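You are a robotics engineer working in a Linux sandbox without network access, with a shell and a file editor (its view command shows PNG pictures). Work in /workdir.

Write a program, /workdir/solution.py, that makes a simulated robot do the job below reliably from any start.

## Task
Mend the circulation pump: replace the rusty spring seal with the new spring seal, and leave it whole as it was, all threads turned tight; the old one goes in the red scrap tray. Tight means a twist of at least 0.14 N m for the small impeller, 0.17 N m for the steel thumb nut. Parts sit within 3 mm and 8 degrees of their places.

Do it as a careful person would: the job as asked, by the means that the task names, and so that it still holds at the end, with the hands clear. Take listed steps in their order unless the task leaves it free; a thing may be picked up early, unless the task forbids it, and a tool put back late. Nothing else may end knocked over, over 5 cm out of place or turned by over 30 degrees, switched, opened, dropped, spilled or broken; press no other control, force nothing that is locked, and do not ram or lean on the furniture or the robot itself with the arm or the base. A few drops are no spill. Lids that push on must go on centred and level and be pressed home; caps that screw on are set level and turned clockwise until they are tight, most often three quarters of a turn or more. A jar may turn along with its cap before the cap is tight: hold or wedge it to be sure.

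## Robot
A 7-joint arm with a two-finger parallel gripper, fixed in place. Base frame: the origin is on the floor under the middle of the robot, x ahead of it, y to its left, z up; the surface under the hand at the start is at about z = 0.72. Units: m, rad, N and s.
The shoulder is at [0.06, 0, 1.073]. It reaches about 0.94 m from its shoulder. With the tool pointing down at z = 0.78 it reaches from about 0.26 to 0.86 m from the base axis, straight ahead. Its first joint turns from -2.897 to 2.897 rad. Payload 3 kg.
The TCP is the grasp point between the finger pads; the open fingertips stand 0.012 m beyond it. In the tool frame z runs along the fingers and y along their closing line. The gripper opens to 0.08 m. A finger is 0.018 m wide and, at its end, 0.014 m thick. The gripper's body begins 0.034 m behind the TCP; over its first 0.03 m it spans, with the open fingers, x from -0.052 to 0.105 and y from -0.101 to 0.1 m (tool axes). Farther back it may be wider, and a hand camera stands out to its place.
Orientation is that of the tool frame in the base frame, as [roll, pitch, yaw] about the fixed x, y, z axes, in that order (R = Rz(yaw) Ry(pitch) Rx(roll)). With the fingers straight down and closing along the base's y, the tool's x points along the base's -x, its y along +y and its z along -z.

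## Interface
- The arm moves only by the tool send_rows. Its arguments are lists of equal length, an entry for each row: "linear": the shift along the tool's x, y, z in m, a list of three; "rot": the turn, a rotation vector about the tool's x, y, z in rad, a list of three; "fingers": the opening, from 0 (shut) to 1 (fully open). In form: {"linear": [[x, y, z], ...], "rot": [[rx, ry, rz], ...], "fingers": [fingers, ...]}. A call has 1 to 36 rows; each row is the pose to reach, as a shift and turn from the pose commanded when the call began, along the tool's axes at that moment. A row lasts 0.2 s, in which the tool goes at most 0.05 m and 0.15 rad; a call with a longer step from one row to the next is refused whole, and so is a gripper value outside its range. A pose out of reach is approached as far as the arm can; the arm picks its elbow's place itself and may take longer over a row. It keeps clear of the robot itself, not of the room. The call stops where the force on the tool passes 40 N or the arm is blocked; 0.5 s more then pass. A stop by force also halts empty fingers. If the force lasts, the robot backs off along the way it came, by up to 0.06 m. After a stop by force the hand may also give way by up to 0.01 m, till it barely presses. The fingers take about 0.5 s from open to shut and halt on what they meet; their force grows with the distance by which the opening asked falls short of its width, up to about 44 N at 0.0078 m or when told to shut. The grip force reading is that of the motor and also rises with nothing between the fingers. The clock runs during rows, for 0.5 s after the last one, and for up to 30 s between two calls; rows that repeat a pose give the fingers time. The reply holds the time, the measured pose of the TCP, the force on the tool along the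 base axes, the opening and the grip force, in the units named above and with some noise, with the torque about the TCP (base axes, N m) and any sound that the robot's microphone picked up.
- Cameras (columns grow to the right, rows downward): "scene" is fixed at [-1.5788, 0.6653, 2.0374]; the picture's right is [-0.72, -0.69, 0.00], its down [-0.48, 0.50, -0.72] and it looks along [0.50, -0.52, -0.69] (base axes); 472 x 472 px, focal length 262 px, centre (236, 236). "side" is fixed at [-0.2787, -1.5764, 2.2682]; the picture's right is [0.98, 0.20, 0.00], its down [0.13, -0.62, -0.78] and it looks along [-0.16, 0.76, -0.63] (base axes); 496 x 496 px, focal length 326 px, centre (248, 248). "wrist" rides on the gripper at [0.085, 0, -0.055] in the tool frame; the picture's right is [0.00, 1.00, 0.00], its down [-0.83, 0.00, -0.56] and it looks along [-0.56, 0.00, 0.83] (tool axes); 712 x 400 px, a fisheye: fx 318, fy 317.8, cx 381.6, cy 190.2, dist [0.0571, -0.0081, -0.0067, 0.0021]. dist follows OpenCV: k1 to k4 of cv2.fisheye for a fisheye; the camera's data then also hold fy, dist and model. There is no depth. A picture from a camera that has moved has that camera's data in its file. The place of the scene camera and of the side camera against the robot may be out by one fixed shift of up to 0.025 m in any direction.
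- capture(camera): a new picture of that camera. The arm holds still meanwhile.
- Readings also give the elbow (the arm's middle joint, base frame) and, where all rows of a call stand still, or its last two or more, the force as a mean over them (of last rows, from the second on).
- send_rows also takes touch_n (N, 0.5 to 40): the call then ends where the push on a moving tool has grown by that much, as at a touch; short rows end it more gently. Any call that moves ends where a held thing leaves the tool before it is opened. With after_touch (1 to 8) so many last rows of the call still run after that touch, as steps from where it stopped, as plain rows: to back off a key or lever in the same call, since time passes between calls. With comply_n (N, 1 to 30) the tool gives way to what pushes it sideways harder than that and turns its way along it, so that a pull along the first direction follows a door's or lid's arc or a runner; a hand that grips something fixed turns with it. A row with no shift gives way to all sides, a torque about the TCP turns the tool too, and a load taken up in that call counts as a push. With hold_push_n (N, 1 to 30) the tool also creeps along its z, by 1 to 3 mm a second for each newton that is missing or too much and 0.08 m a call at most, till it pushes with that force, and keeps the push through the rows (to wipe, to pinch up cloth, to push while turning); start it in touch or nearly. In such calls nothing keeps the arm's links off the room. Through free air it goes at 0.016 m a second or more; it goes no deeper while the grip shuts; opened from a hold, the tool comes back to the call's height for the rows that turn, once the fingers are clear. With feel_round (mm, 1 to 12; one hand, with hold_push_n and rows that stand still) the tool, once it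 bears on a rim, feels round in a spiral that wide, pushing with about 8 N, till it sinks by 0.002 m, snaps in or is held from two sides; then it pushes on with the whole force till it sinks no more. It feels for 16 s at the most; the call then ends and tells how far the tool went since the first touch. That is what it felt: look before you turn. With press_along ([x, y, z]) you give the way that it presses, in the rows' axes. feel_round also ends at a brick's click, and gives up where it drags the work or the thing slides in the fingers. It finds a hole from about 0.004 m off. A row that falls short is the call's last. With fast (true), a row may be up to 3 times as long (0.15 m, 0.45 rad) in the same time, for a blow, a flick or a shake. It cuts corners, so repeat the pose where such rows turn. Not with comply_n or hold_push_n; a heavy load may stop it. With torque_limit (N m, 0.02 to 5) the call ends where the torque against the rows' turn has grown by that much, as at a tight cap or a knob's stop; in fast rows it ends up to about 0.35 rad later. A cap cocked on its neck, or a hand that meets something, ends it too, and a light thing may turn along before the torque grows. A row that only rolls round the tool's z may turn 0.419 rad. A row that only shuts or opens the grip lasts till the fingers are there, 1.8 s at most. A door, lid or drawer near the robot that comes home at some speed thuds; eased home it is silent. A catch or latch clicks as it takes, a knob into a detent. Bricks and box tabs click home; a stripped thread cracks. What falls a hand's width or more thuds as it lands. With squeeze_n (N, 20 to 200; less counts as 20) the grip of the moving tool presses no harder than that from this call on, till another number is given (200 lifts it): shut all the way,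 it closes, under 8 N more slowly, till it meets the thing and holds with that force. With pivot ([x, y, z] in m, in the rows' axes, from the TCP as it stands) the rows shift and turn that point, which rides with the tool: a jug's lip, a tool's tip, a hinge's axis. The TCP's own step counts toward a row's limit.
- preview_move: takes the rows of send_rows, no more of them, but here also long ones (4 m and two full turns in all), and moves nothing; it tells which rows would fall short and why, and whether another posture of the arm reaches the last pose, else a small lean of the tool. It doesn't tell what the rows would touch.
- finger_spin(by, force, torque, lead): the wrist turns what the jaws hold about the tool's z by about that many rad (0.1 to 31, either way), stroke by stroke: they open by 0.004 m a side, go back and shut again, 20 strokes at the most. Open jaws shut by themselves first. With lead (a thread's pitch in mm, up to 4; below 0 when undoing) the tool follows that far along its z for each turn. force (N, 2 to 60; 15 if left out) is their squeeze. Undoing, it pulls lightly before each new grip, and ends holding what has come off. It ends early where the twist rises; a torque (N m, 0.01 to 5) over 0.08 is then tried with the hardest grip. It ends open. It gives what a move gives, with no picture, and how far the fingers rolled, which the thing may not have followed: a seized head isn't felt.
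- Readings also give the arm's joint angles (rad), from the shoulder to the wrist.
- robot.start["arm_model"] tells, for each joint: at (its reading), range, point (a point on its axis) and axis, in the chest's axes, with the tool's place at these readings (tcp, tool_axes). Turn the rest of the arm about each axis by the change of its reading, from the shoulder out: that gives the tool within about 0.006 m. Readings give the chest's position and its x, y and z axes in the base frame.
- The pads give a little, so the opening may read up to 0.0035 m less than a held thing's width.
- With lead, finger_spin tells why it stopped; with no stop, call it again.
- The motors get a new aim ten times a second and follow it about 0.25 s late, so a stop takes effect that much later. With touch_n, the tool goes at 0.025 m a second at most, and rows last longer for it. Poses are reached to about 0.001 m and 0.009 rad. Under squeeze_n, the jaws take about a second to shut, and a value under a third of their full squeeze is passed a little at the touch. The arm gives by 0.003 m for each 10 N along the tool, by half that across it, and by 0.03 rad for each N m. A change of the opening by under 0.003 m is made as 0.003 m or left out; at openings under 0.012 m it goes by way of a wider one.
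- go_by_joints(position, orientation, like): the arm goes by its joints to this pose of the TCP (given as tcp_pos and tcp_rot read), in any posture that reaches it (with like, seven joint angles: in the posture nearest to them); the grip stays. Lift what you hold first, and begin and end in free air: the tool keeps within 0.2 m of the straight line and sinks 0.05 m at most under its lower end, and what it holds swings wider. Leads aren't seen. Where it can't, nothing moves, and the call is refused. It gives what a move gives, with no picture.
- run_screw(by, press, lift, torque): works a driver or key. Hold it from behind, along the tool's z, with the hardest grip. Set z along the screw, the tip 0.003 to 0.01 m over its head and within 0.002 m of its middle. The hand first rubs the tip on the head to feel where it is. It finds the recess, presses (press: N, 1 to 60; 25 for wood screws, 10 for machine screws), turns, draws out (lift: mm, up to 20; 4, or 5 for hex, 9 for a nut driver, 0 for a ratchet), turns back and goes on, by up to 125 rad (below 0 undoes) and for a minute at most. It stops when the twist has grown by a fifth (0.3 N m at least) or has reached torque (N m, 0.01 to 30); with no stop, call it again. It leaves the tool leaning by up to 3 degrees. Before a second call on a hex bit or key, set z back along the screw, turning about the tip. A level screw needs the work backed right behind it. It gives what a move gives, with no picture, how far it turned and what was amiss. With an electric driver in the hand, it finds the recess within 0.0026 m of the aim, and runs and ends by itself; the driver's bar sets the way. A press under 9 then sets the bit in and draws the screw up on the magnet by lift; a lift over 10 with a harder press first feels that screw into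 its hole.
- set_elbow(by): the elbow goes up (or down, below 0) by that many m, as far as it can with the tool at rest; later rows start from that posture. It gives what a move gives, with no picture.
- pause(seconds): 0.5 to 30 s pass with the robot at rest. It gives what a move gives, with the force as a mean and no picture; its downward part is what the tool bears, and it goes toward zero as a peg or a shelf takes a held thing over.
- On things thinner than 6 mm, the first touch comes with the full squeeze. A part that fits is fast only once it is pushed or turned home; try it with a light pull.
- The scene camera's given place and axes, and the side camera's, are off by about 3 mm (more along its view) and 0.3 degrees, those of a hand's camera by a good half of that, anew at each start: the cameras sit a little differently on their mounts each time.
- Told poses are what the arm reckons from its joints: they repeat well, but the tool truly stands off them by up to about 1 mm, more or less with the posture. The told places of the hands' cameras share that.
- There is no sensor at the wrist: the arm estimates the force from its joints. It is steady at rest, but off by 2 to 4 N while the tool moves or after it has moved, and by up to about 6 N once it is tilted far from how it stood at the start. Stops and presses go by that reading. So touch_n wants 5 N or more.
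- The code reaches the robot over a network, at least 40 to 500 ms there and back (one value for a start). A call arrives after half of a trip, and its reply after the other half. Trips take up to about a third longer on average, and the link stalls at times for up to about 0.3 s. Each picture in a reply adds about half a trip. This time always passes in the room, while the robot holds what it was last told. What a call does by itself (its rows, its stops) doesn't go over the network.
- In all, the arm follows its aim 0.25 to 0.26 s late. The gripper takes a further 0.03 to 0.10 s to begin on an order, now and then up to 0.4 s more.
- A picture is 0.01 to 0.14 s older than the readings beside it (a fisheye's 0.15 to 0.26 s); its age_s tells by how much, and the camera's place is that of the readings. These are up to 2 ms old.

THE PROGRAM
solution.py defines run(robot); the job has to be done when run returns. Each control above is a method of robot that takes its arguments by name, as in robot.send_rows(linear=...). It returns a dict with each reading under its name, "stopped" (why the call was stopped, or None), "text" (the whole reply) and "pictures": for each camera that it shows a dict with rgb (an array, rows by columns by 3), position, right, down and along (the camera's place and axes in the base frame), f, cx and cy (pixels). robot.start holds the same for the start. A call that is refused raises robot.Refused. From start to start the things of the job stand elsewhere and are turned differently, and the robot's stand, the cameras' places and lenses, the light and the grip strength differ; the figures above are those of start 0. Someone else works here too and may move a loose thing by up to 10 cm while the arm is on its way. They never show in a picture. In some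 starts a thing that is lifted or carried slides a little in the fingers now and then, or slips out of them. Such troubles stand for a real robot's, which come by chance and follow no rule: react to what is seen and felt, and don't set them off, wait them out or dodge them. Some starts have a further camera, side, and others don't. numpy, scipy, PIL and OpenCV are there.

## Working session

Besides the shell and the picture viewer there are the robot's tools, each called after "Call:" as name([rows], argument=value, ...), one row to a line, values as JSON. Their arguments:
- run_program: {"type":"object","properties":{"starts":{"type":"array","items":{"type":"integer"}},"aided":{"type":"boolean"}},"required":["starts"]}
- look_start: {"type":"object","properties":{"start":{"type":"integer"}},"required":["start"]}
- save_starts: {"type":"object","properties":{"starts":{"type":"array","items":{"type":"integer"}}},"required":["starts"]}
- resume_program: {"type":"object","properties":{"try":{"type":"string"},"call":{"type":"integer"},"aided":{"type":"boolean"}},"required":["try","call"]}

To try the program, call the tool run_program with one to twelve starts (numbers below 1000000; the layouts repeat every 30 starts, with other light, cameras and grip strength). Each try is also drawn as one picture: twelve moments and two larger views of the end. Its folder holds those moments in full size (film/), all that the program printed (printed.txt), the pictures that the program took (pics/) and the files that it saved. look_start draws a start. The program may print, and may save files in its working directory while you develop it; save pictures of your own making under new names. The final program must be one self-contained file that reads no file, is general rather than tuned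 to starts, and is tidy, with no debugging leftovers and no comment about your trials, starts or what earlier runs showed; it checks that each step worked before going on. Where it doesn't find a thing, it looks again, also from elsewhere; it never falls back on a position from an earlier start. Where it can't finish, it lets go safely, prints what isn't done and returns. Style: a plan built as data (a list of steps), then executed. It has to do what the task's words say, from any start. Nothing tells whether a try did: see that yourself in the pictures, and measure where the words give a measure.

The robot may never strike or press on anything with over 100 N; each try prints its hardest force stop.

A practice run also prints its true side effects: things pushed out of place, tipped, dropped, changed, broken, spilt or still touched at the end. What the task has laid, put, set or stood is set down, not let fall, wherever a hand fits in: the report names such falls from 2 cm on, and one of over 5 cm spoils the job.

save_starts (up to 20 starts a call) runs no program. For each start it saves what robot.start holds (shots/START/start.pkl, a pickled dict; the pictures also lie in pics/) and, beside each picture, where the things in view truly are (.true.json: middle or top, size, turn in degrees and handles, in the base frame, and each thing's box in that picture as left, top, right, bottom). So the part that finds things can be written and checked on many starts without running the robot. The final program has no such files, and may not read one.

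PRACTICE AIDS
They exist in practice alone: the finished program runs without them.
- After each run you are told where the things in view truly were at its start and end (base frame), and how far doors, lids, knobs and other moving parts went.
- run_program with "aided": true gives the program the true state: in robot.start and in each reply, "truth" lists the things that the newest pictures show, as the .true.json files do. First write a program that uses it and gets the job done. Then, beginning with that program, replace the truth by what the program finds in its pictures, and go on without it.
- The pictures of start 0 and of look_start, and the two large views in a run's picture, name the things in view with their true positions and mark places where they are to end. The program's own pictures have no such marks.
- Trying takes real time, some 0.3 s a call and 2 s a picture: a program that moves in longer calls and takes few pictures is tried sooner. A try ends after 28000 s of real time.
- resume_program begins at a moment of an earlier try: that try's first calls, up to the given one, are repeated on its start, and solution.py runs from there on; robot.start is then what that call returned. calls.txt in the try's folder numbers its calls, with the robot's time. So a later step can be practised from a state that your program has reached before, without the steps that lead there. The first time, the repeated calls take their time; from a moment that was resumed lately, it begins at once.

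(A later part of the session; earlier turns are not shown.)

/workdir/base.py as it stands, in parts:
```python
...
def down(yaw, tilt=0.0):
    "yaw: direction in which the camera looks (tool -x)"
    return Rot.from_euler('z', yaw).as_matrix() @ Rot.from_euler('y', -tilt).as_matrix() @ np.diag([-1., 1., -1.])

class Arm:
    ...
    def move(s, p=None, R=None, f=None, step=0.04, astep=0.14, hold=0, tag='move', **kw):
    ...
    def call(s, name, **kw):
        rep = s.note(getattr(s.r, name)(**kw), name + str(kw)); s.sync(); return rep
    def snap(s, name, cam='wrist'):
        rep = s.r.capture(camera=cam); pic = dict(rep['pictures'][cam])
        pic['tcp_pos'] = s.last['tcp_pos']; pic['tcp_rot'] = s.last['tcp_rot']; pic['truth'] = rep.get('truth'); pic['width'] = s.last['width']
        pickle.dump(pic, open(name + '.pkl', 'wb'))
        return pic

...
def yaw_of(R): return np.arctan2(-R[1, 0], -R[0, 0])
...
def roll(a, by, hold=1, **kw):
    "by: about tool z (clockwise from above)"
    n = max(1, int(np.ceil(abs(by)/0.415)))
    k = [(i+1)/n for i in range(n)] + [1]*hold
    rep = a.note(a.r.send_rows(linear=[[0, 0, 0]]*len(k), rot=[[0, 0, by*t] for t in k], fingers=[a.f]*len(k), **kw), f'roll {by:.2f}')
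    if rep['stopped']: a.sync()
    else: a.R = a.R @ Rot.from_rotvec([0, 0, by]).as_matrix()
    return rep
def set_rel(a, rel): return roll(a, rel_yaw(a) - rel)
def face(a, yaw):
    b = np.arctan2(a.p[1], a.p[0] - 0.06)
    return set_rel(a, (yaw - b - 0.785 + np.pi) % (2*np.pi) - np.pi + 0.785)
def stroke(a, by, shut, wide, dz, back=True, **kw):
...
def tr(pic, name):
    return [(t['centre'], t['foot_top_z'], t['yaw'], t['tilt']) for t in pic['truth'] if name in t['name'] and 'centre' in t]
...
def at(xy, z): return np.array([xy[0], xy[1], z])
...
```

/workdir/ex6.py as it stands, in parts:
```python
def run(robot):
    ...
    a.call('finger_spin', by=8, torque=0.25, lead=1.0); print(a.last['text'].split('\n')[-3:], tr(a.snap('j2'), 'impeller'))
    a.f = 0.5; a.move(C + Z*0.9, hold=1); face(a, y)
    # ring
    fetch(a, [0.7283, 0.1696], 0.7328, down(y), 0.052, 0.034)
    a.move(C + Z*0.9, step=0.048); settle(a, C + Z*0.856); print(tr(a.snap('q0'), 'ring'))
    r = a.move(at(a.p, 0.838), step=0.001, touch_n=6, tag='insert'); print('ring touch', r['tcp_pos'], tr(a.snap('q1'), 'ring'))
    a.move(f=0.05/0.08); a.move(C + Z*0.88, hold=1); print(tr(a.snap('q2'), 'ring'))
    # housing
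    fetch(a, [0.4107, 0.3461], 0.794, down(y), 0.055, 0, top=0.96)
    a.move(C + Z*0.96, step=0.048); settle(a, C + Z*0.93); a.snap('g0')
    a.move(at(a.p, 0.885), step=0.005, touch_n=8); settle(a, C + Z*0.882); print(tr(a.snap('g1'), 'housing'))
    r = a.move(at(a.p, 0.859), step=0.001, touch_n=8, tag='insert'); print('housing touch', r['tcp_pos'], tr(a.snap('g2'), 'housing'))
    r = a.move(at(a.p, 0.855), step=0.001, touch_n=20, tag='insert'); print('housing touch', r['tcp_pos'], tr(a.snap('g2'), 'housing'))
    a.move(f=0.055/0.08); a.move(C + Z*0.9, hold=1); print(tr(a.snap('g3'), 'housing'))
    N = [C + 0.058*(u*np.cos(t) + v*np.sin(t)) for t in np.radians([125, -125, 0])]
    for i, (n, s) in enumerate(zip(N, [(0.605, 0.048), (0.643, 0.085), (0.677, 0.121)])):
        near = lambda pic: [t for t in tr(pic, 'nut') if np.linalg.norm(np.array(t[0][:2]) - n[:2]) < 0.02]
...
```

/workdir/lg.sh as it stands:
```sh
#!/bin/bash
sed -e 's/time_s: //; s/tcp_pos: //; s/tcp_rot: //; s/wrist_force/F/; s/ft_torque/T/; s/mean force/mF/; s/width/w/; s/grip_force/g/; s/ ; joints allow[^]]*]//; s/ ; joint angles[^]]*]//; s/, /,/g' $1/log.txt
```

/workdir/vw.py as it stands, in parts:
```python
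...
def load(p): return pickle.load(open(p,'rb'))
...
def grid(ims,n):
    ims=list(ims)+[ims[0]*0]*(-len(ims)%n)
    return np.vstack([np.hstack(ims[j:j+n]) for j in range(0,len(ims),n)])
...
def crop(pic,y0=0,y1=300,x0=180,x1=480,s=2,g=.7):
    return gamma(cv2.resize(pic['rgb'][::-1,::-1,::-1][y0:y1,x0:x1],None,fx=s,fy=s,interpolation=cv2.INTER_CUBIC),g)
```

```bash
cd /workdir; cat $(ls -d runs/* | tail -1)/printed.txt | cut -c1-260 | head -32
```

```text
Traceback (most recent call last):
  File "solution.py", line 102, in run
    a.move(C + Z*0.92); face(a, y); a.call('set_elbow', by=0.2)
                                    ~~~~~~^^^^^^^^^^^^^^^^^^^^^
  File "solution.py", line 35, in call
    rep = s.note(getattr(s.r, name)(**kw), name + str(kw)); s.sync(); return rep
  File "solution.py", line 16, in note
    if 'out of reach' in rep['text']: raise RuntimeError(rep['text'])
                                      ^^^^^^^^^^^^^^^^^^^^^^^^^^^^^^^
RuntimeError: time_s: 445.4
tcp_pos: [0.5557, 0.2435, 0.9197]
tcp_rot: [-3.14, 0.0, -2.36]
wrist_force: [-0.7, 1.1, -0.8]
ft_torque: [0.26, 0.1, -0.12]
width: 0.0343
grip_force: 0.1
joint angles: [-0.206, 0.284, 0.67, 2.197, -0.267, 0.735, -0.14]
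elbow: [0.2178, 0.0191, 1.358]
out of reach, approached as far as the arm can: row 1
chest position: [-0.0, 0.0001, 1.0729]
chest axes: [[1.0, 0.0, 0.0], [0.0, 1.0, 0.0], [0.0, 0.0, 1.0]]
```

```bash
cd /workdir; sed -i "s/if 'out of reach' in rep\['text'\]:/if 'out of reach' in rep['text'] and 'elbow' not in tag:/" base.py; sed -i 's/\[0.4107, 0.3461\]/[0.4107, 0.3445]/' ex6.py; cat base.py ex6.py > solution.py
```

```text
(no output)
```

Call:
resume_program(try="010_start0", call=226, aided=true)

```text
start 0: the program ran to its end; ended at 823 s after 180 calls; force stops 1, the hardest at 45 N; side effects: none; picture: runs/012_start0/film.png
truly, at the start (base frame, m): new spring seal middle [0.347, 0.446, 0.728], turned 7.0 degrees; small pump housing middle [0.553, 0.241, 0.828], turned -45.0 degrees; steel thumb nut middle [0.596, 0.285, 0.847], turned -45.0 degrees; steel thumb nut middle [0.498, 0.254, 0.847], turned -45.0 degrees; steel thumb nut middle [0.565, 0.187, 0.847], turned -45.0 degrees; red scrap tray top [0.265, 0.503, 0.724], turned 46.0 degrees; pump leaflet middle [0.63, 0.465, 0.853], turned -49.0 degrees; red scrap tray middle [0.265, 0.503, 0.735], turned 46.0 degrees
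truly, at the end (base frame, m): wear ring middle [0.555, 0.244, 0.832], turned -44.0 degrees; small pump housing middle [0.553, 0.242, 0.828], turned -45.0 degrees; small impeller middle [0.555, 0.244, 0.823], turned 51.0 degrees; steel thumb nut middle [0.596, 0.285, 0.847], turned 174.0 degrees; steel thumb nut middle [0.579, 0.137, 0.726], turned 43.0 degrees; steel thumb nut middle [0.565, 0.187, 0.85], turned 14.0 degrees; rusty spring seal middle [0.261, 0.5, 0.732], turned -134.0 degrees; red scrap tray top [0.265, 0.503, 0.724], turned 45.0 degrees; pump leaflet middle [0.63, 0.465, 0.853], turned -49.0 degrees; red scrap tray middle [0.265, 0.503, 0.735], turned 45.0 degrees
0, 0)]
2 None [([0.555, 0.244, 0.824], [0.808, 0.839], -90.0, 0)]
['fingers rolled: 3.735', 'strokes: 3', 'stopped: the twist at the wrist rose to the torque asked for'] [([0.555, 0.244, 0.823], [0.807, 0.838], 51.0, 0)]
[([0.555, 0.245, 0.847], [0.843, 0.852], -45.0, 0), ([0.261, 0.5, 0.732], [0.724, 0.74], -134.0, 0)]
ring touch [0.5555, 0.244, 0.8497] [([0.555, 0.245, 0.841], [0.836, 0.846], -45.0, 2), ([0.261, 0.5, 0.732], [0.724, 0.74], -134.0, 0)]
[([0.555, 0.244, 0.832], [0.827, 0.836], -44.0, 0), ([0.261, 0.5, 0.732], [0.724, 0.74], -134.0, 0)]
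[([0.552, 0.243, 0.848], [0.808, 0.888], -45.0, 0)]
housing touch [0.556, 0.2441, 0.8613] [([0.553, 0.242, 0.828], [0.788, 0.868], -45.0, 0)]
housing touch [0.5564, 0.2442, 0.8612] [([0.553, 0.242, 0.828], [0.788, 0.868], -45.0, 0)]
[([0.553, 0.242, 0.828], [0.788, 0.868], -45.0, 0)]
[]
nut touch [0.4983, 0.2543, 0.8577] []
0 None [0.23, 0.03, 0.0] []
4 stopped in row 23: the force on the tool passed its limit at 45 N (the readings are from after the stop); the commanded pose is now the measured one [0.11, 0.1, -0.08] []
['fingers rolled: 2.356', 'strokes: 4', 'stopped: the twist at the wrist rose to the torque asked for'] []
[([0.564, 0.187, 0.863], [0.857, 0.87], -143.0, 0)]
nut touch [0.5659, 0.1863, 0.8631] [([0.565, 0.187, 0.853], [0.847, 0.86], -142.0, 0)]
0 None [-0.11, -0.18, 0.0] [([0.565, 0.187, 0.853], [0.846, 0.859], -67.0, 0)]
4 stopped in row 8: the torque grew by the amount asked; the commanded pose is now the measured one [0.0, -0.02, 0.09] [([0.565, 0.187, 0.85], [0.843, 0.856], 22.0, 0)]
  twist -0.801 [0.05, 0.03, -0.08] 
  twist -0.824 [0.22, -0.08, -0.06] 
  twist -0.852 [0.11, -0.04, -0.12] 
  twist -0.892 [0.14, -0.09, 0.01] 
  twist -0.941 [0.22, -0.11, -0.02] [([0.565, 0.187, 0.85], [0.843, 0.856], 14.0, 0)]
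[([0.595, 0.285, 0.864], [0.857, 0.87], -144.0, 0)]
nut touch [0.5977, 0.2848, 0.8628] [([0.596, 0.285, 0.853], [0.847, 0.86], -144.0, 0)]
0 None [-0.16, -0.29, -0.12] [([0.596, 0.285, 0.853], [0.846, 0.859], -71.0, 0)]
6 None [0.15, -0.02, -0.04] [([0.596, 0.285, 0.848], [0.841, 0.854], 10.0, 0)]
7 None [-0.15, 0.01, -0.16] [([0.596, 0.285, 0.847], [0.841, 0.854], -176.0, 0)]
8 None [-0.02, 0.18, -0.11] [([0.596, 0.285, 0.847], [0.841, 0.854], -180.0, 0)]
  twist -0.661 [0.04, 0.09, 0.25] 
  twist -0.68 [0.31, 0.01, 0.45] 
  twist -0.705 [0.41, -0.02, 0.41] 
  twist -0.747 [0.18, -0.04, 0.49] 
  twist -0.798 [0.16, 0.01, 0.48] [([0.596, 0.285, 0.847], [0.841, 0.854], 174.0, 0)]
```

```bash
cd /workdir; cat $(ls -d runs/* | tail -1)/printed.txt | cut -c1-260 | head -22
```

```text
[([0.555, 0.246, 0.846], [0.83, 0.862], -120.0, 1)]
imp touch [0.5564, 0.2438, 0.8458] [([0.555, 0.244, 0.827], [0.811, 0.842], 50.0, 0)]
0 None [([0.555, 0.244, 0.826], [0.81, 0.841], 123.0, 0)]
1 None [([0.555, 0.244, 0.825], [0.809, 0.84], -163.0, 0)]
2 None [([0.555, 0.244, 0.824], [0.808, 0.839], -90.0, 0)]
['fingers rolled: 3.735', 'strokes: 3', 'stopped: the twist at the wrist rose to the torque asked for'] [([0.555, 0.244, 0.823], [0.807, 0.838], 51.0, 0)]
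[([0.555, 0.245, 0.847], [0.843, 0.852], -45.0, 0), ([0.261, 0.5, 0.732], [0.724, 0.74], -134.0, 0)]
ring touch [0.5555, 0.244, 0.8497] [([0.555, 0.245, 0.841], [0.836, 0.846], -45.0, 2), ([0.261, 0.5, 0.732], [0.724, 0.74], -134.0, 0)]
[([0.555, 0.244, 0.832], [0.827, 0.836], -44.0, 0), ([0.261, 0.5, 0.732], [0.724, 0.74], -134.0, 0)]
[([0.552, 0.243, 0.848], [0.808, 0.888], -45.0, 0)]
housing touch [0.556, 0.2441, 0.8613] [([0.553, 0.242, 0.828], [0.788, 0.868], -45.0, 0)]
housing touch [0.5564, 0.2442, 0.8612] [([0.553, 0.242, 0.828], [0.788, 0.868], -45.0, 0)]
[([0.553, 0.242, 0.828], [0.788, 0.868], -45.0, 0)]
[]
nut touch [0.4983, 0.2543, 0.8577] []
0 None [0.23, 0.03, 0.0] []
4 stopped in row 23: the force on the tool passed its limit at 45 N (the readings are from after the stop); the commanded pose is now the measured one [0.11, 0.1, -0.08] []
['fingers rolled: 2.356', 'strokes: 4', 'stopped: the twist at the wrist rose to the torque asked for'] []
[([0.564, 0.187, 0.863], [0.857, 0.87], -143.0, 0)]
nut touch [0.5659, 0.1863, 0.8631] [([0.565, 0.187, 0.853], [0.847, 0.86], -142.0, 0)]
0 None [-0.11, -0.18, 0.0] [([0.565, 0.187, 0.853], [0.846, 0.859], -67.0, 0)]
4 stopped in row 8: the torque grew by the amount asked; the commanded pose is now the measured one [0.0, -0.02, 0.09] [([0.565, 0.187, 0.85], [0.843, 0.856], 22.0, 0)]
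```

```bash
cd /workdir; ./lg.sh runs/012_start0 | grep -n "" | sed -e 's/; the commanded pose.*//; s/the force on the tool changed by as much as was asked/TOUCH/; s/; mF[^;]*;/;/' | sed -n '11,24p;30,40p;46,84p' | cut -c1-220
```

```text
11:   err [0.9 0.2 0.5]
12:move | 453.5 ; [0.2717,0.3746,0.7544] ; [-3.14,0.0,-2.36] ; F: [0.2,0.4,1.5] ; T: [0.26,0.12,0.03] ; w: 0.0451 ; g: 0.1
13:move | 454.6 ; [0.2718,0.3746,0.7545] ; [-3.14,0.0,-2.36] ; F: [0.1,0.4,1.5] ; T: [0.27,0.11,0.03] ; w: 0.0287 ; g: 26.3
14:move | 456.3 ; [0.2716,0.3744,0.9207] ; [-3.138,-0.002,-2.36] ; F: [-0.1,0.2,-0.5] ; T: [0.12,-0.02,0.02] ; w: 0.0287 ; g: 26.2
15:move | 459.1 ; [0.5541,0.2453,0.9209] ; [3.14,0.002,-2.356] ; F: [0.9,-0.5,-1.1] ; T: [0.21,0.08,-0.12] ; w: 0.0287 ; g: 26.6
16:move | 461.2 ; [0.5551,0.245,0.8651] ; [3.14,0.002,-2.356] ; F: [0.0,-0.3,0.3] ; T: [0.19,-0.09,0.07] ; w: 0.0287 ; g: 26.3
17:roll -2.97 | 464.2 ; [0.555,0.244,0.8658] ; [-3.142,-0.002,0.615] ; F: [-0.7,0.4,-0.2] ; T: [0.22,0.06,-0.08] ; w: 0.0287 ; g: 26.4
18:move | 465.3 ; [0.5551,0.2445,0.8585] ; [-3.141,-0.002,0.616] ; F: [-1.0,1.5,-0.8] ; T: [0.09,-0.1,0.21] ; w: 0.0287 ; g: 25.9
19:   err [ 0.2 -0.7 -0.5]
20:trim | 466.4 ; [0.5558,0.2437,0.8583] ; [3.141,-0.001,0.614] ; F: [-1.1,0.9,0.1] ; T: [0.12,-0.12,0.23] ; w: 0.0287 ; g: 26.3
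21:   err [-0.5  0.1 -0.3]
22:trim | 467.5 ; [0.5549,0.2444,0.858] ; [-3.141,-0.002,0.616] ; F: [-0.5,0.3,0.4] ; T: [0.21,-0.09,0.23] ; w: 0.0287 ; g: 26.1
23:   err [ 0.4 -0.6  0. ]
24:insert | 471.3 ; [0.5564,0.2438,0.8458] ; [3.138,-0.002,0.614] ; F: [1.4,-1.6,-0.3] ; T: [-0.03,-0.19,0.09] ; w: 0.0287 ; g: 25.7 ; stopped in row 16: TOUCH
30:move | 512.7 ; [0.5549,0.2442,0.9] ; [-3.142,-0.003,-2.472] ; F: [0.6,0.1,-0.5] ; T: [0.25,-0.04,-0.31] ; w: 0.0399 ; g: 0.0
31:roll -0.12 | 513.8 ; [0.5556,0.2434,0.8999] ; [3.141,-0.003,-2.358] ; F: [-0.4,-0.2,0.6] ; T: [0.2,0.04,-0.27] ; w: 0.0399 ; g: 0.0
32:move | 514.7 ; [0.5556,0.2435,0.8999] ; [3.141,-0.003,-2.36] ; F: [-0.3,-0.1,0.6] ; T: [0.19,0.04,-0.27] ; w: 0.0399 ; g: 0.1
33:move | 516.2 ; [0.7284,0.1693,0.9] ; [3.135,0.0,-2.356] ; F: [-0.9,0.4,2.4] ; T: [0.11,-0.01,0.11] ; w: 0.0518 ; g: 0.1
34:move | 517.9 ; [0.7275,0.1695,0.7522] ; [3.138,0.0,-2.356] ; F: [-1.8,-0.3,0.9] ; T: [0.09,-0.17,0.02] ; w: 0.0518 ; g: 0.0
35:   err [0.8 0.1 0.6]
36:trim | 518.9 ; [0.729,0.1693,0.7535] ; [3.138,0.002,-2.356] ; F: [-0.6,-0.5,-0.7] ; T: [0.11,-0.14,0.04] ; w: 0.0518 ; g: 0.0
37:   err [-0.7  0.3 -0.7]
38:trim | 520.0 ; [0.7285,0.1701,0.7521] ; [3.138,0.002,-2.356] ; F: [-0.6,1.8,0.0] ; T: [-0.02,-0.17,-0.09] ; w: 0.0518 ; g: 0.0
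39:   err [-0.2 -0.5  0.7]
40:move | 521.3 ; [0.7278,0.1699,0.7328] ; [3.138,0.002,-2.356] ; F: [-0.1,-0.7,-0.4] ; T: [0.41,0.01,0.05] ; w: 0.0518 ; g: 0.0
46:trim | 528.0 ; [0.5553,0.2434,0.856] ; [3.138,0.001,-2.356] ; F: [-0.3,1.0,-0.1] ; T: [0.0,-0.01,0.12] ; w: 0.0381 ; g: 21.9
47:   err [0.  0.4 0. ]
48:trim | 529.1 ; [0.5553,0.2447,0.8558] ; [3.138,0.001,-2.356] ; F: [-0.4,0.2,-0.1] ; T: [0.17,-0.07,0.11] ; w: 0.0381 ; g: 21.9
49:   err [ 0.  -0.9  0.2]
50:insert | 532.1 ; [0.5555,0.244,0.8497] ; [3.138,0.001,-2.356] ; F: [0.1,-1.8,-0.8] ; T: [0.22,0.08,0.05] ; w: 0.0381 ; g: 22.0 ; stopped in row 10: TOUCH
51:move | 533.3 ; [0.5556,0.2441,0.8498] ; [3.138,0.001,-2.356] ; F: [0.1,-1.4,-0.6] ; T: [0.23,0.08,0.05] ; w: 0.0504 ; g: 0.1
52:move | 534.4 ; [0.5546,0.2449,0.8796] ; [3.138,0.001,-2.356] ; F: [-0.1,0.9,-0.9] ; T: [0.02,0.25,-0.15] ; w: 0.0504 ; g: 0.1
53:move | 535.7 ; [0.5545,0.2437,0.9602] ; [3.138,0.001,-2.356] ; F: [0.4,0.4,-0.8] ; T: [0.08,0.17,-0.05] ; w: 0.0504 ; g: 0.1
54:move | 538.0 ; [0.4105,0.3451,0.9602] ; [3.138,0.001,-2.356] ; F: [-1.4,-0.5,0.5] ; T: [0.31,-0.05,-0.06] ; w: 0.0553 ; g: 0.2
55:move | 540.4 ; [0.4105,0.3453,0.8145] ; [3.14,-0.002,-2.358] ; F: [-0.1,0.8,0.3] ; T: [0.11,-0.15,-0.16] ; w: 0.0553 ; g: 0.0
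56:   err [ 0.2 -0.8 -0.5]
57:trim | 541.5 ; [0.4108,0.3448,0.8138] ; [3.14,-0.002,-2.358] ; F: [-0.5,0.1,0.0] ; T: [0.16,-0.06,-0.09] ; w: 0.0553 ; g: 0.0
58:   err [-0.1 -0.3  0.2]
59:trim | 542.6 ; [0.4108,0.3448,0.8138] ; [3.14,-0.002,-2.358] ; F: [-0.6,0.2,0.1] ; T: [0.16,-0.07,-0.09] ; w: 0.0553 ; g: 0.1
60:   err [-0.1 -0.3  0.2]
61:move | 543.9 ; [0.4105,0.3447,0.7934] ; [3.14,-0.002,-2.358] ; F: [-0.7,-0.1,0.9] ; T: [0.04,-0.04,0.16] ; w: 0.0553 ; g: 0.1
62:move | 545.0 ; [0.4105,0.3446,0.7932] ; [3.138,-0.002,-2.358] ; F: [-0.2,0.1,0.8] ; T: [0.03,0.05,0.16] ; w: 0.0399 ; g: 44.4
63:move | 546.7 ; [0.4103,0.3447,0.9597] ; [3.141,-0.002,-2.358] ; F: [-2.2,-0.5,-1.8] ; T: [0.28,-0.24,-0.05] ; w: 0.0399 ; g: 44.1
64:move | 548.3 ; [0.5548,0.2443,0.9601] ; [3.141,-0.002,-2.358] ; F: [-1.7,0.2,-1.0] ; T: [0.1,0.0,-0.23] ; w: 0.0399 ; g: 43.8
65:move | 549.4 ; [0.555,0.2448,0.9305] ; [3.141,-0.002,-2.358] ; F: [-0.4,0.0,-1.8] ; T: [-0.05,0.1,-0.06] ; w: 0.0399 ; g: 43.9
66:   err [ 0.3 -1.  -0.5]
67:trim | 550.5 ; [0.5557,0.2438,0.9297] ; [3.14,-0.002,-2.358] ; F: [-1.7,0.1,-2.3] ; T: [-0.1,-0.05,-0.08] ; w: 0.0399 ; g: 43.6
68:   err [-0.4  0.   0.3]
69:trim | 551.6 ; [0.5556,0.2438,0.9297] ; [3.14,-0.002,-2.358] ; F: [-1.7,0.1,-2.2] ; T: [-0.1,-0.05,-0.08] ; w: 0.0399 ; g: 43.7
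70:   err [-0.3  0.   0.3]
71:move | 554.4 ; [0.5548,0.2442,0.8856] ; [3.14,-0.002,-2.358] ; F: [-0.4,0.2,-1.6] ; T: [0.28,-0.12,0.27] ; w: 0.0399 ; g: 44.1
72:move | 555.4 ; [0.5553,0.2446,0.8825] ; [3.14,-0.002,-2.358] ; F: [0.0,0.8,-0.8] ; T: [0.04,0.03,0.16] ; w: 0.0399 ; g: 43.7
73:   err [ 0.  -0.8 -0.5]
74:trim | 556.5 ; [0.5547,0.2436,0.8823] ; [3.14,-0.002,-2.358] ; F: [-0.1,0.8,-1.3] ; T: [0.14,-0.01,0.14] ; w: 0.0399 ; g: 43.5
75:   err [ 0.6  0.2 -0.3]
76:trim | 557.6 ; [0.5555,0.2444,0.8815] ; [3.14,-0.002,-2.358] ; F: [-0.9,-0.1,-2.3] ; T: [0.2,-0.09,0.13] ; w: 0.0399 ; g: 43.5
77:   err [-0.2 -0.6  0.5]
78:insert | 563.4 ; [0.556,0.2441,0.8613] ; [3.14,-0.002,-2.358] ; F: [-1.9,0.4,0.4] ; T: [0.22,-0.09,0.24] ; w: 0.0399 ; g: 44.0 ; stopped in row 23: TOUCH
79:insert | 565.8 ; [0.5564,0.2442,0.8612] ; [3.141,0.0,-2.356] ; F: [-3.8,-0.2,13.6] ; T: [0.33,-0.03,0.37] ; w: 0.0399 ; g: 44.2
80:move | 567.4 ; [0.5563,0.2442,0.8611] ; [3.141,0.002,-2.356] ; F: [-1.7,0.5,0.5] ; T: [0.2,-0.24,0.14] ; w: 0.0549 ; g: 0.0
81:move | 568.7 ; [0.5542,0.244,0.9002] ; [-3.141,0.002,-2.358] ; F: [0.3,-1.8,-0.4] ; T: [0.27,0.04,0.04] ; w: 0.0549 ; g: 0.1
82:move | 569.9 ; [0.5542,0.2441,0.9002] ; [3.141,0.002,-2.356] ; F: [0.2,-1.8,-0.3] ; T: [0.27,0.03,0.04] ; w: 0.0549 ; g: 0.0
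83:move | 571.6 ; [0.6044,0.0481,0.9005] ; [3.14,0.003,-2.355] ; F: [-1.9,1.7,-1.0] ; T: [0.05,-0.19,-0.08] ; w: 0.0399 ; g: 0.1
84:move | 573.3 ; [0.6043,0.0478,0.7556] ; [-3.141,0.002,-2.356] ; F: [-0.7,-0.2,1.1] ; T: [0.17,0.01,0.12] ; w: 0.0399 ; g: 0.1
```

```bash
cd /workdir; ./lg.sh runs/012_start0 | grep -n "" | sed -e 's/; the commanded pose.*//; s/the force on the tool changed by as much as was asked/TOUCH/; s/; mF[^;]*;/;/' | sed -n '28,29p;89,101p' | cut -c1-260; python3 -c "
from vw import *
ims=[crop(load(f'runs/012_start0/{n}.pkl'),30,280,205,455,1.8) for n in ['j0','q0','q1','s5' if 0 else 'k1']]
cv2.imwrite('v/a.png',grid(ims,4))
"
```

```text
28:stroke 5.00 | 493.2 ; [0.5545,0.2441,0.8423] ; [-3.138,-0.003,0.623] ; F: [0.7,-0.2,0.8] ; T: [0.14,0.02,-0.1] ; w: 0.0403 ; g: 0.0
29:finger_spin{'by': 8,'torque': 0.25,'lead': 1.0} | 511.1 ; [0.5565,0.2442,0.8412] ; [-3.142,-0.003,-2.472] ; F: [-1.4,0.3,0.5] ; T: [0.33,-0.01,0.03] ; w: 0.0458 ; g: 0.1 ; fingers rolled: 3.735 ; strokes: 3 ; stopped: the twist at the wrist rose to the torq
89:   err [ 0.1 -0.6 -0.3]
90:move | 576.8 ; [0.6052,0.0484,0.7361] ; [-3.141,0.002,-2.356] ; F: [-1.6,0.2,1.3] ; T: [0.18,-0.18,0.1] ; w: 0.0399 ; g: 0.1
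91:move | 578.0 ; [0.6053,0.0483,0.7362] ; [-3.141,0.002,-2.356] ; F: [-1.5,0.1,1.2] ; T: [0.19,-0.17,0.09] ; w: 0.0199 ; g: 0.0
92:move | 579.7 ; [0.6043,0.0483,0.9003] ; [3.142,0.002,-2.358] ; F: [-1.0,0.6,-0.2] ; T: [0.19,0.01,-0.13] ; w: 0.0199 ; g: 0.0
93:move | 582.2 ; [0.4983,0.2529,0.8998] ; [3.142,0.002,-2.358] ; F: [-0.2,-1.5,-0.2] ; T: [0.39,0.0,-0.16] ; w: 0.0199 ; g: 0.1
94:roll -3.04 | 585.4 ; [0.4978,0.2533,0.8997] ; [-3.142,-0.002,0.682] ; F: [-0.7,-0.3,-1.1] ; T: [0.31,-0.14,0.01] ; w: 0.0199 ; g: 0.0
95:move | 586.5 ; [0.4975,0.2539,0.8712] ; [-3.142,-0.002,0.682] ; F: [-0.7,-0.1,-0.8] ; T: [0.22,-0.03,0.04] ; w: 0.0199 ; g: 0.0
96:   err [ 0.7 -0.   0.8]
97:trim | 587.6 ; [0.4981,0.2529,0.8721] ; [-3.142,-0.002,0.682] ; F: [0.3,1.0,-0.6] ; T: [0.03,0.15,-0.1] ; w: 0.0199 ; g: 0.1
98:   err [ 0.1  1.  -0.1]
99:trim | 588.7 ; [0.498,0.2545,0.872] ; [-3.142,-0.002,0.682] ; F: [0.0,0.7,-0.5] ; T: [0.14,-0.01,0.01] ; w: 0.0199 ; g: 0.1
100:   err [ 0.2 -0.6  0. ]
101:insert | 592.7 ; [0.4983,0.2543,0.8577] ; [-3.142,-0.002,0.682] ; F: [-1.0,0.7,0.5] ; T: [0.11,-0.17,0.15] ; w: 0.0199 ; g: 0.0
```

View /workdir/v/a.png

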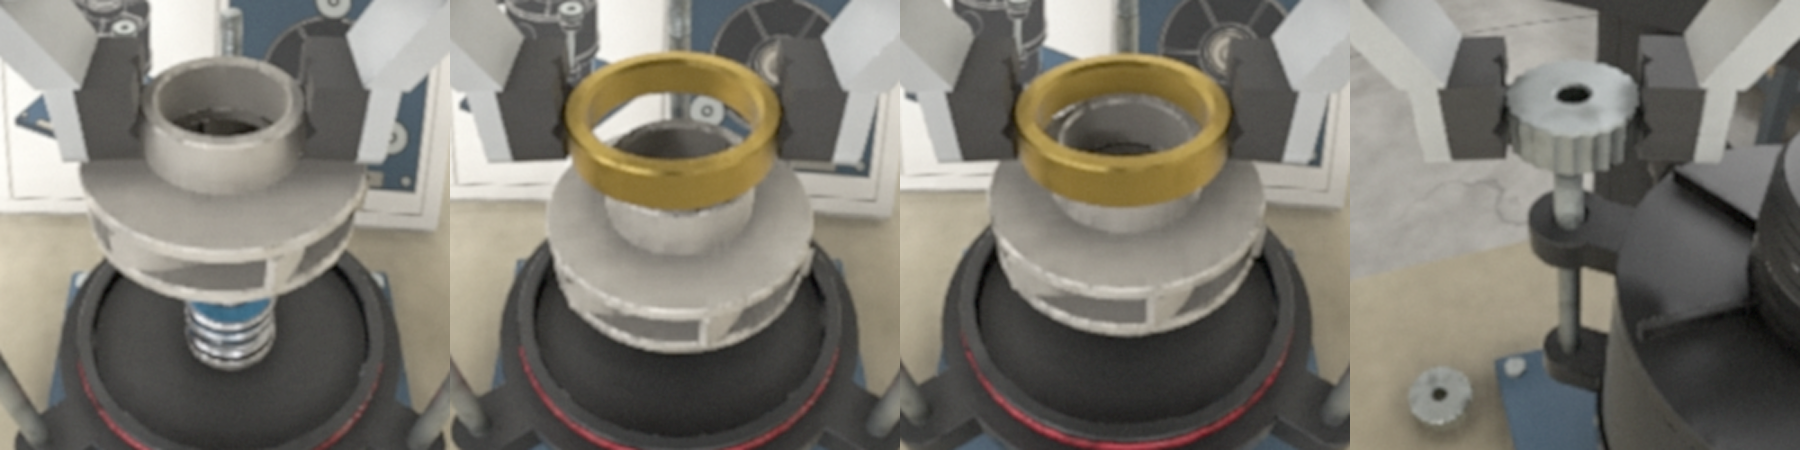

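```bash
cd /workdir; python3 -c "
from vw import *
for n in 'j0 j1 j2 q0 q1 q2 g0 g1 g2 g3 k0 k0a k1'.split():
    print(n,[t['centre'][:2] for t in load(f'runs/012_start0/{n}.pkl')['truth'] if 'nut' in t['name']])
"; grep -c heard runs/012_start0/log.txt; grep -E " (512.7|82[0-9].[0-9]) s" runs/012_start0/calls.txt; grep -o "joint angles[^]]*]" runs/008_start0/log.txt | sed -n '2p;3p;8p;20p;40p;60p;80p;95p'
cat > ex7.py <<'E'
def run(robot):
    a = Arm(robot)
    y = np.radians(45); u = np.array([np.cos(y), np.sin(y), 0]); v = np.array([-u[1], u[0], 0]); C = np.array([0.5553, 0.2438, 0])
    def twist(p, name, wide, shuts):
        for shut in shuts:
            a.move(at(p, a.p[2]), f=wide/0.08); set_rel(a, 2.0); a.move(p, down(yaw_of(a.R)), hold=1); a.move(f=shut/0.08)
            for by in (0.02, 0.03, 0.05, 0.1, 0.3, 1.0):
                r = roll(a, by, hold=2)
                print(name, shut, by, r['grip_force'], r['ft_torque'][2], r.get('heard'), [t[2] for t in tr(a.snap('k'), name) if np.linalg.norm(np.array(t[0][:2]) - p[:2]) < 0.01] if by in (0.02, 0.1, 1.0) else '')
        a.move(f=wide/0.08); a.move(at(a.p, 0.9))
    if robot.start['time_s'] > 700:
        twist(C + u*0.058 + Z*0.8565, 'nut', 0.034, (0.020, 0.0))
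        n = C + 0.058*(u*np.cos(-2.182) + v*np.sin(-2.182))
        a.move(at(n, 0.9), f=0.034/0.08); a.move(at(n, 0.8592), hold=1); set_rel(a, 3.0)
        for k in range(2): stroke(a, 4.5, 0.020, 0.034, -0.0007)
        a.call('finger_spin', by=12, torque=0.3, lead=1.0); print(a.last['text'].split('\n')[-3:], tr(a.snap('k'), 'nut')); a.f = 0.45
        twist(n + Z*0.8565, 'nut', 0.034, (0.020, 0.0))
        return
    twist(C + Z*0.8405, 'impeller', 0.04, (0.025, 0.022, 0.0))
    t = np.radians(-80); o = np.array([np.cos(t), np.sin(t), 0]); w = np.array([-o[1], o[0], 0]); S = C + 0.058*o
    a.move(at(S + o*0.13, 0.9), f=0.4)
    for side, yaw, far, cases in (('-x', 100, 0.066, [(0, .05), (0, .07), (0, .09), (0, .112), (.06, .07), (.06, .112), (-.06, .112)]), ('+y', 10, 0.115, [(0, .045), (0, .112)]),
                                  ('+x', -80, 0.135, [(0, .04), (0, .05), (0, .07), (0, .112), (.02, .112), (.035, .112), (-.035, .112), (.055, .112), (-.055, .112)])):
        a.move(at(S + o*0.15, 0.9)); face(a, np.radians(yaw))
        for s, h in cases:
            a.move(S + o*far + w*s + Z*(0.852 - h), down(np.radians(yaw)), hold=1)
            r = a.move(S + o*0.02 + w*s + Z*(0.852 - h), step=0.003, touch_n=6)
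            d = a.R.T @ (at(S, 0.852) - r['tcp_pos'])
            print(side, s, h, 'stud tip in tool frame', np.round(d, 4), bool(r['stopped']))
            a.move(S + o*far + w*s + Z*(0.852 - h))
        a.move(at(a.p, 0.9))
E
cat base.py ex7.py > solution.py
```

```text
j0 [[0.677, 0.121], [0.605, 0.048], [0.643, 0.085]]
j1 [[0.677, 0.121], [0.605, 0.048], [0.643, 0.085]]
j2 [[0.677, 0.121], [0.605, 0.048], [0.643, 0.085]]
q0 [[0.677, 0.121], [0.605, 0.048], [0.643, 0.085]]
q1 [[0.677, 0.121], [0.605, 0.048], [0.643, 0.085]]
q2 [[0.677, 0.121], [0.605, 0.048], [0.643, 0.085]]
g0 [[0.677, 0.121], [0.605, 0.048], [0.643, 0.085]]
g1 [[0.677, 0.121], [0.605, 0.048], [0.643, 0.085]]
g2 [[0.677, 0.121], [0.605, 0.048], [0.643, 0.085]]
g3 [[0.677, 0.121], [0.605, 0.048], [0.643, 0.085]]
k0 [[0.677, 0.121], [0.643, 0.085]]
k0a [[0.677, 0.121], [0.643, 0.085]]
k1 [[0.677, 0.121], [0.579, 0.137], [0.564, 0.187]]
0
256 512.7 s send_rows
404 821.6 s send_rows
405 822.9 s send_rows
406 823.1 s capture
joint angles: [0.796, 0.157, -0.267, 2.375, 0.073, 0.614, 1.799]
joint angles: [0.831, 0.265, -0.291, 2.377, 0.155, 0.515, 1.738]
joint angles: [0.782, 0.251, -0.244, 2.377, 0.115, 0.525, 1.772]
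joint angles: [0.29, 0.185, 0.229, 2.375, -0.075, 0.593, -0.209]
joint angles: [-0.408, 0.426, 0.742, 2.241, -0.483, 0.637, -3.119]
joint angles: [0.513, 0.473, -0.026, 1.998, 0.016, 0.674, 1.845]
joint angles: [0.052, 0.37, 0.394, 2.213, -0.248, 0.599, -0.157]
```

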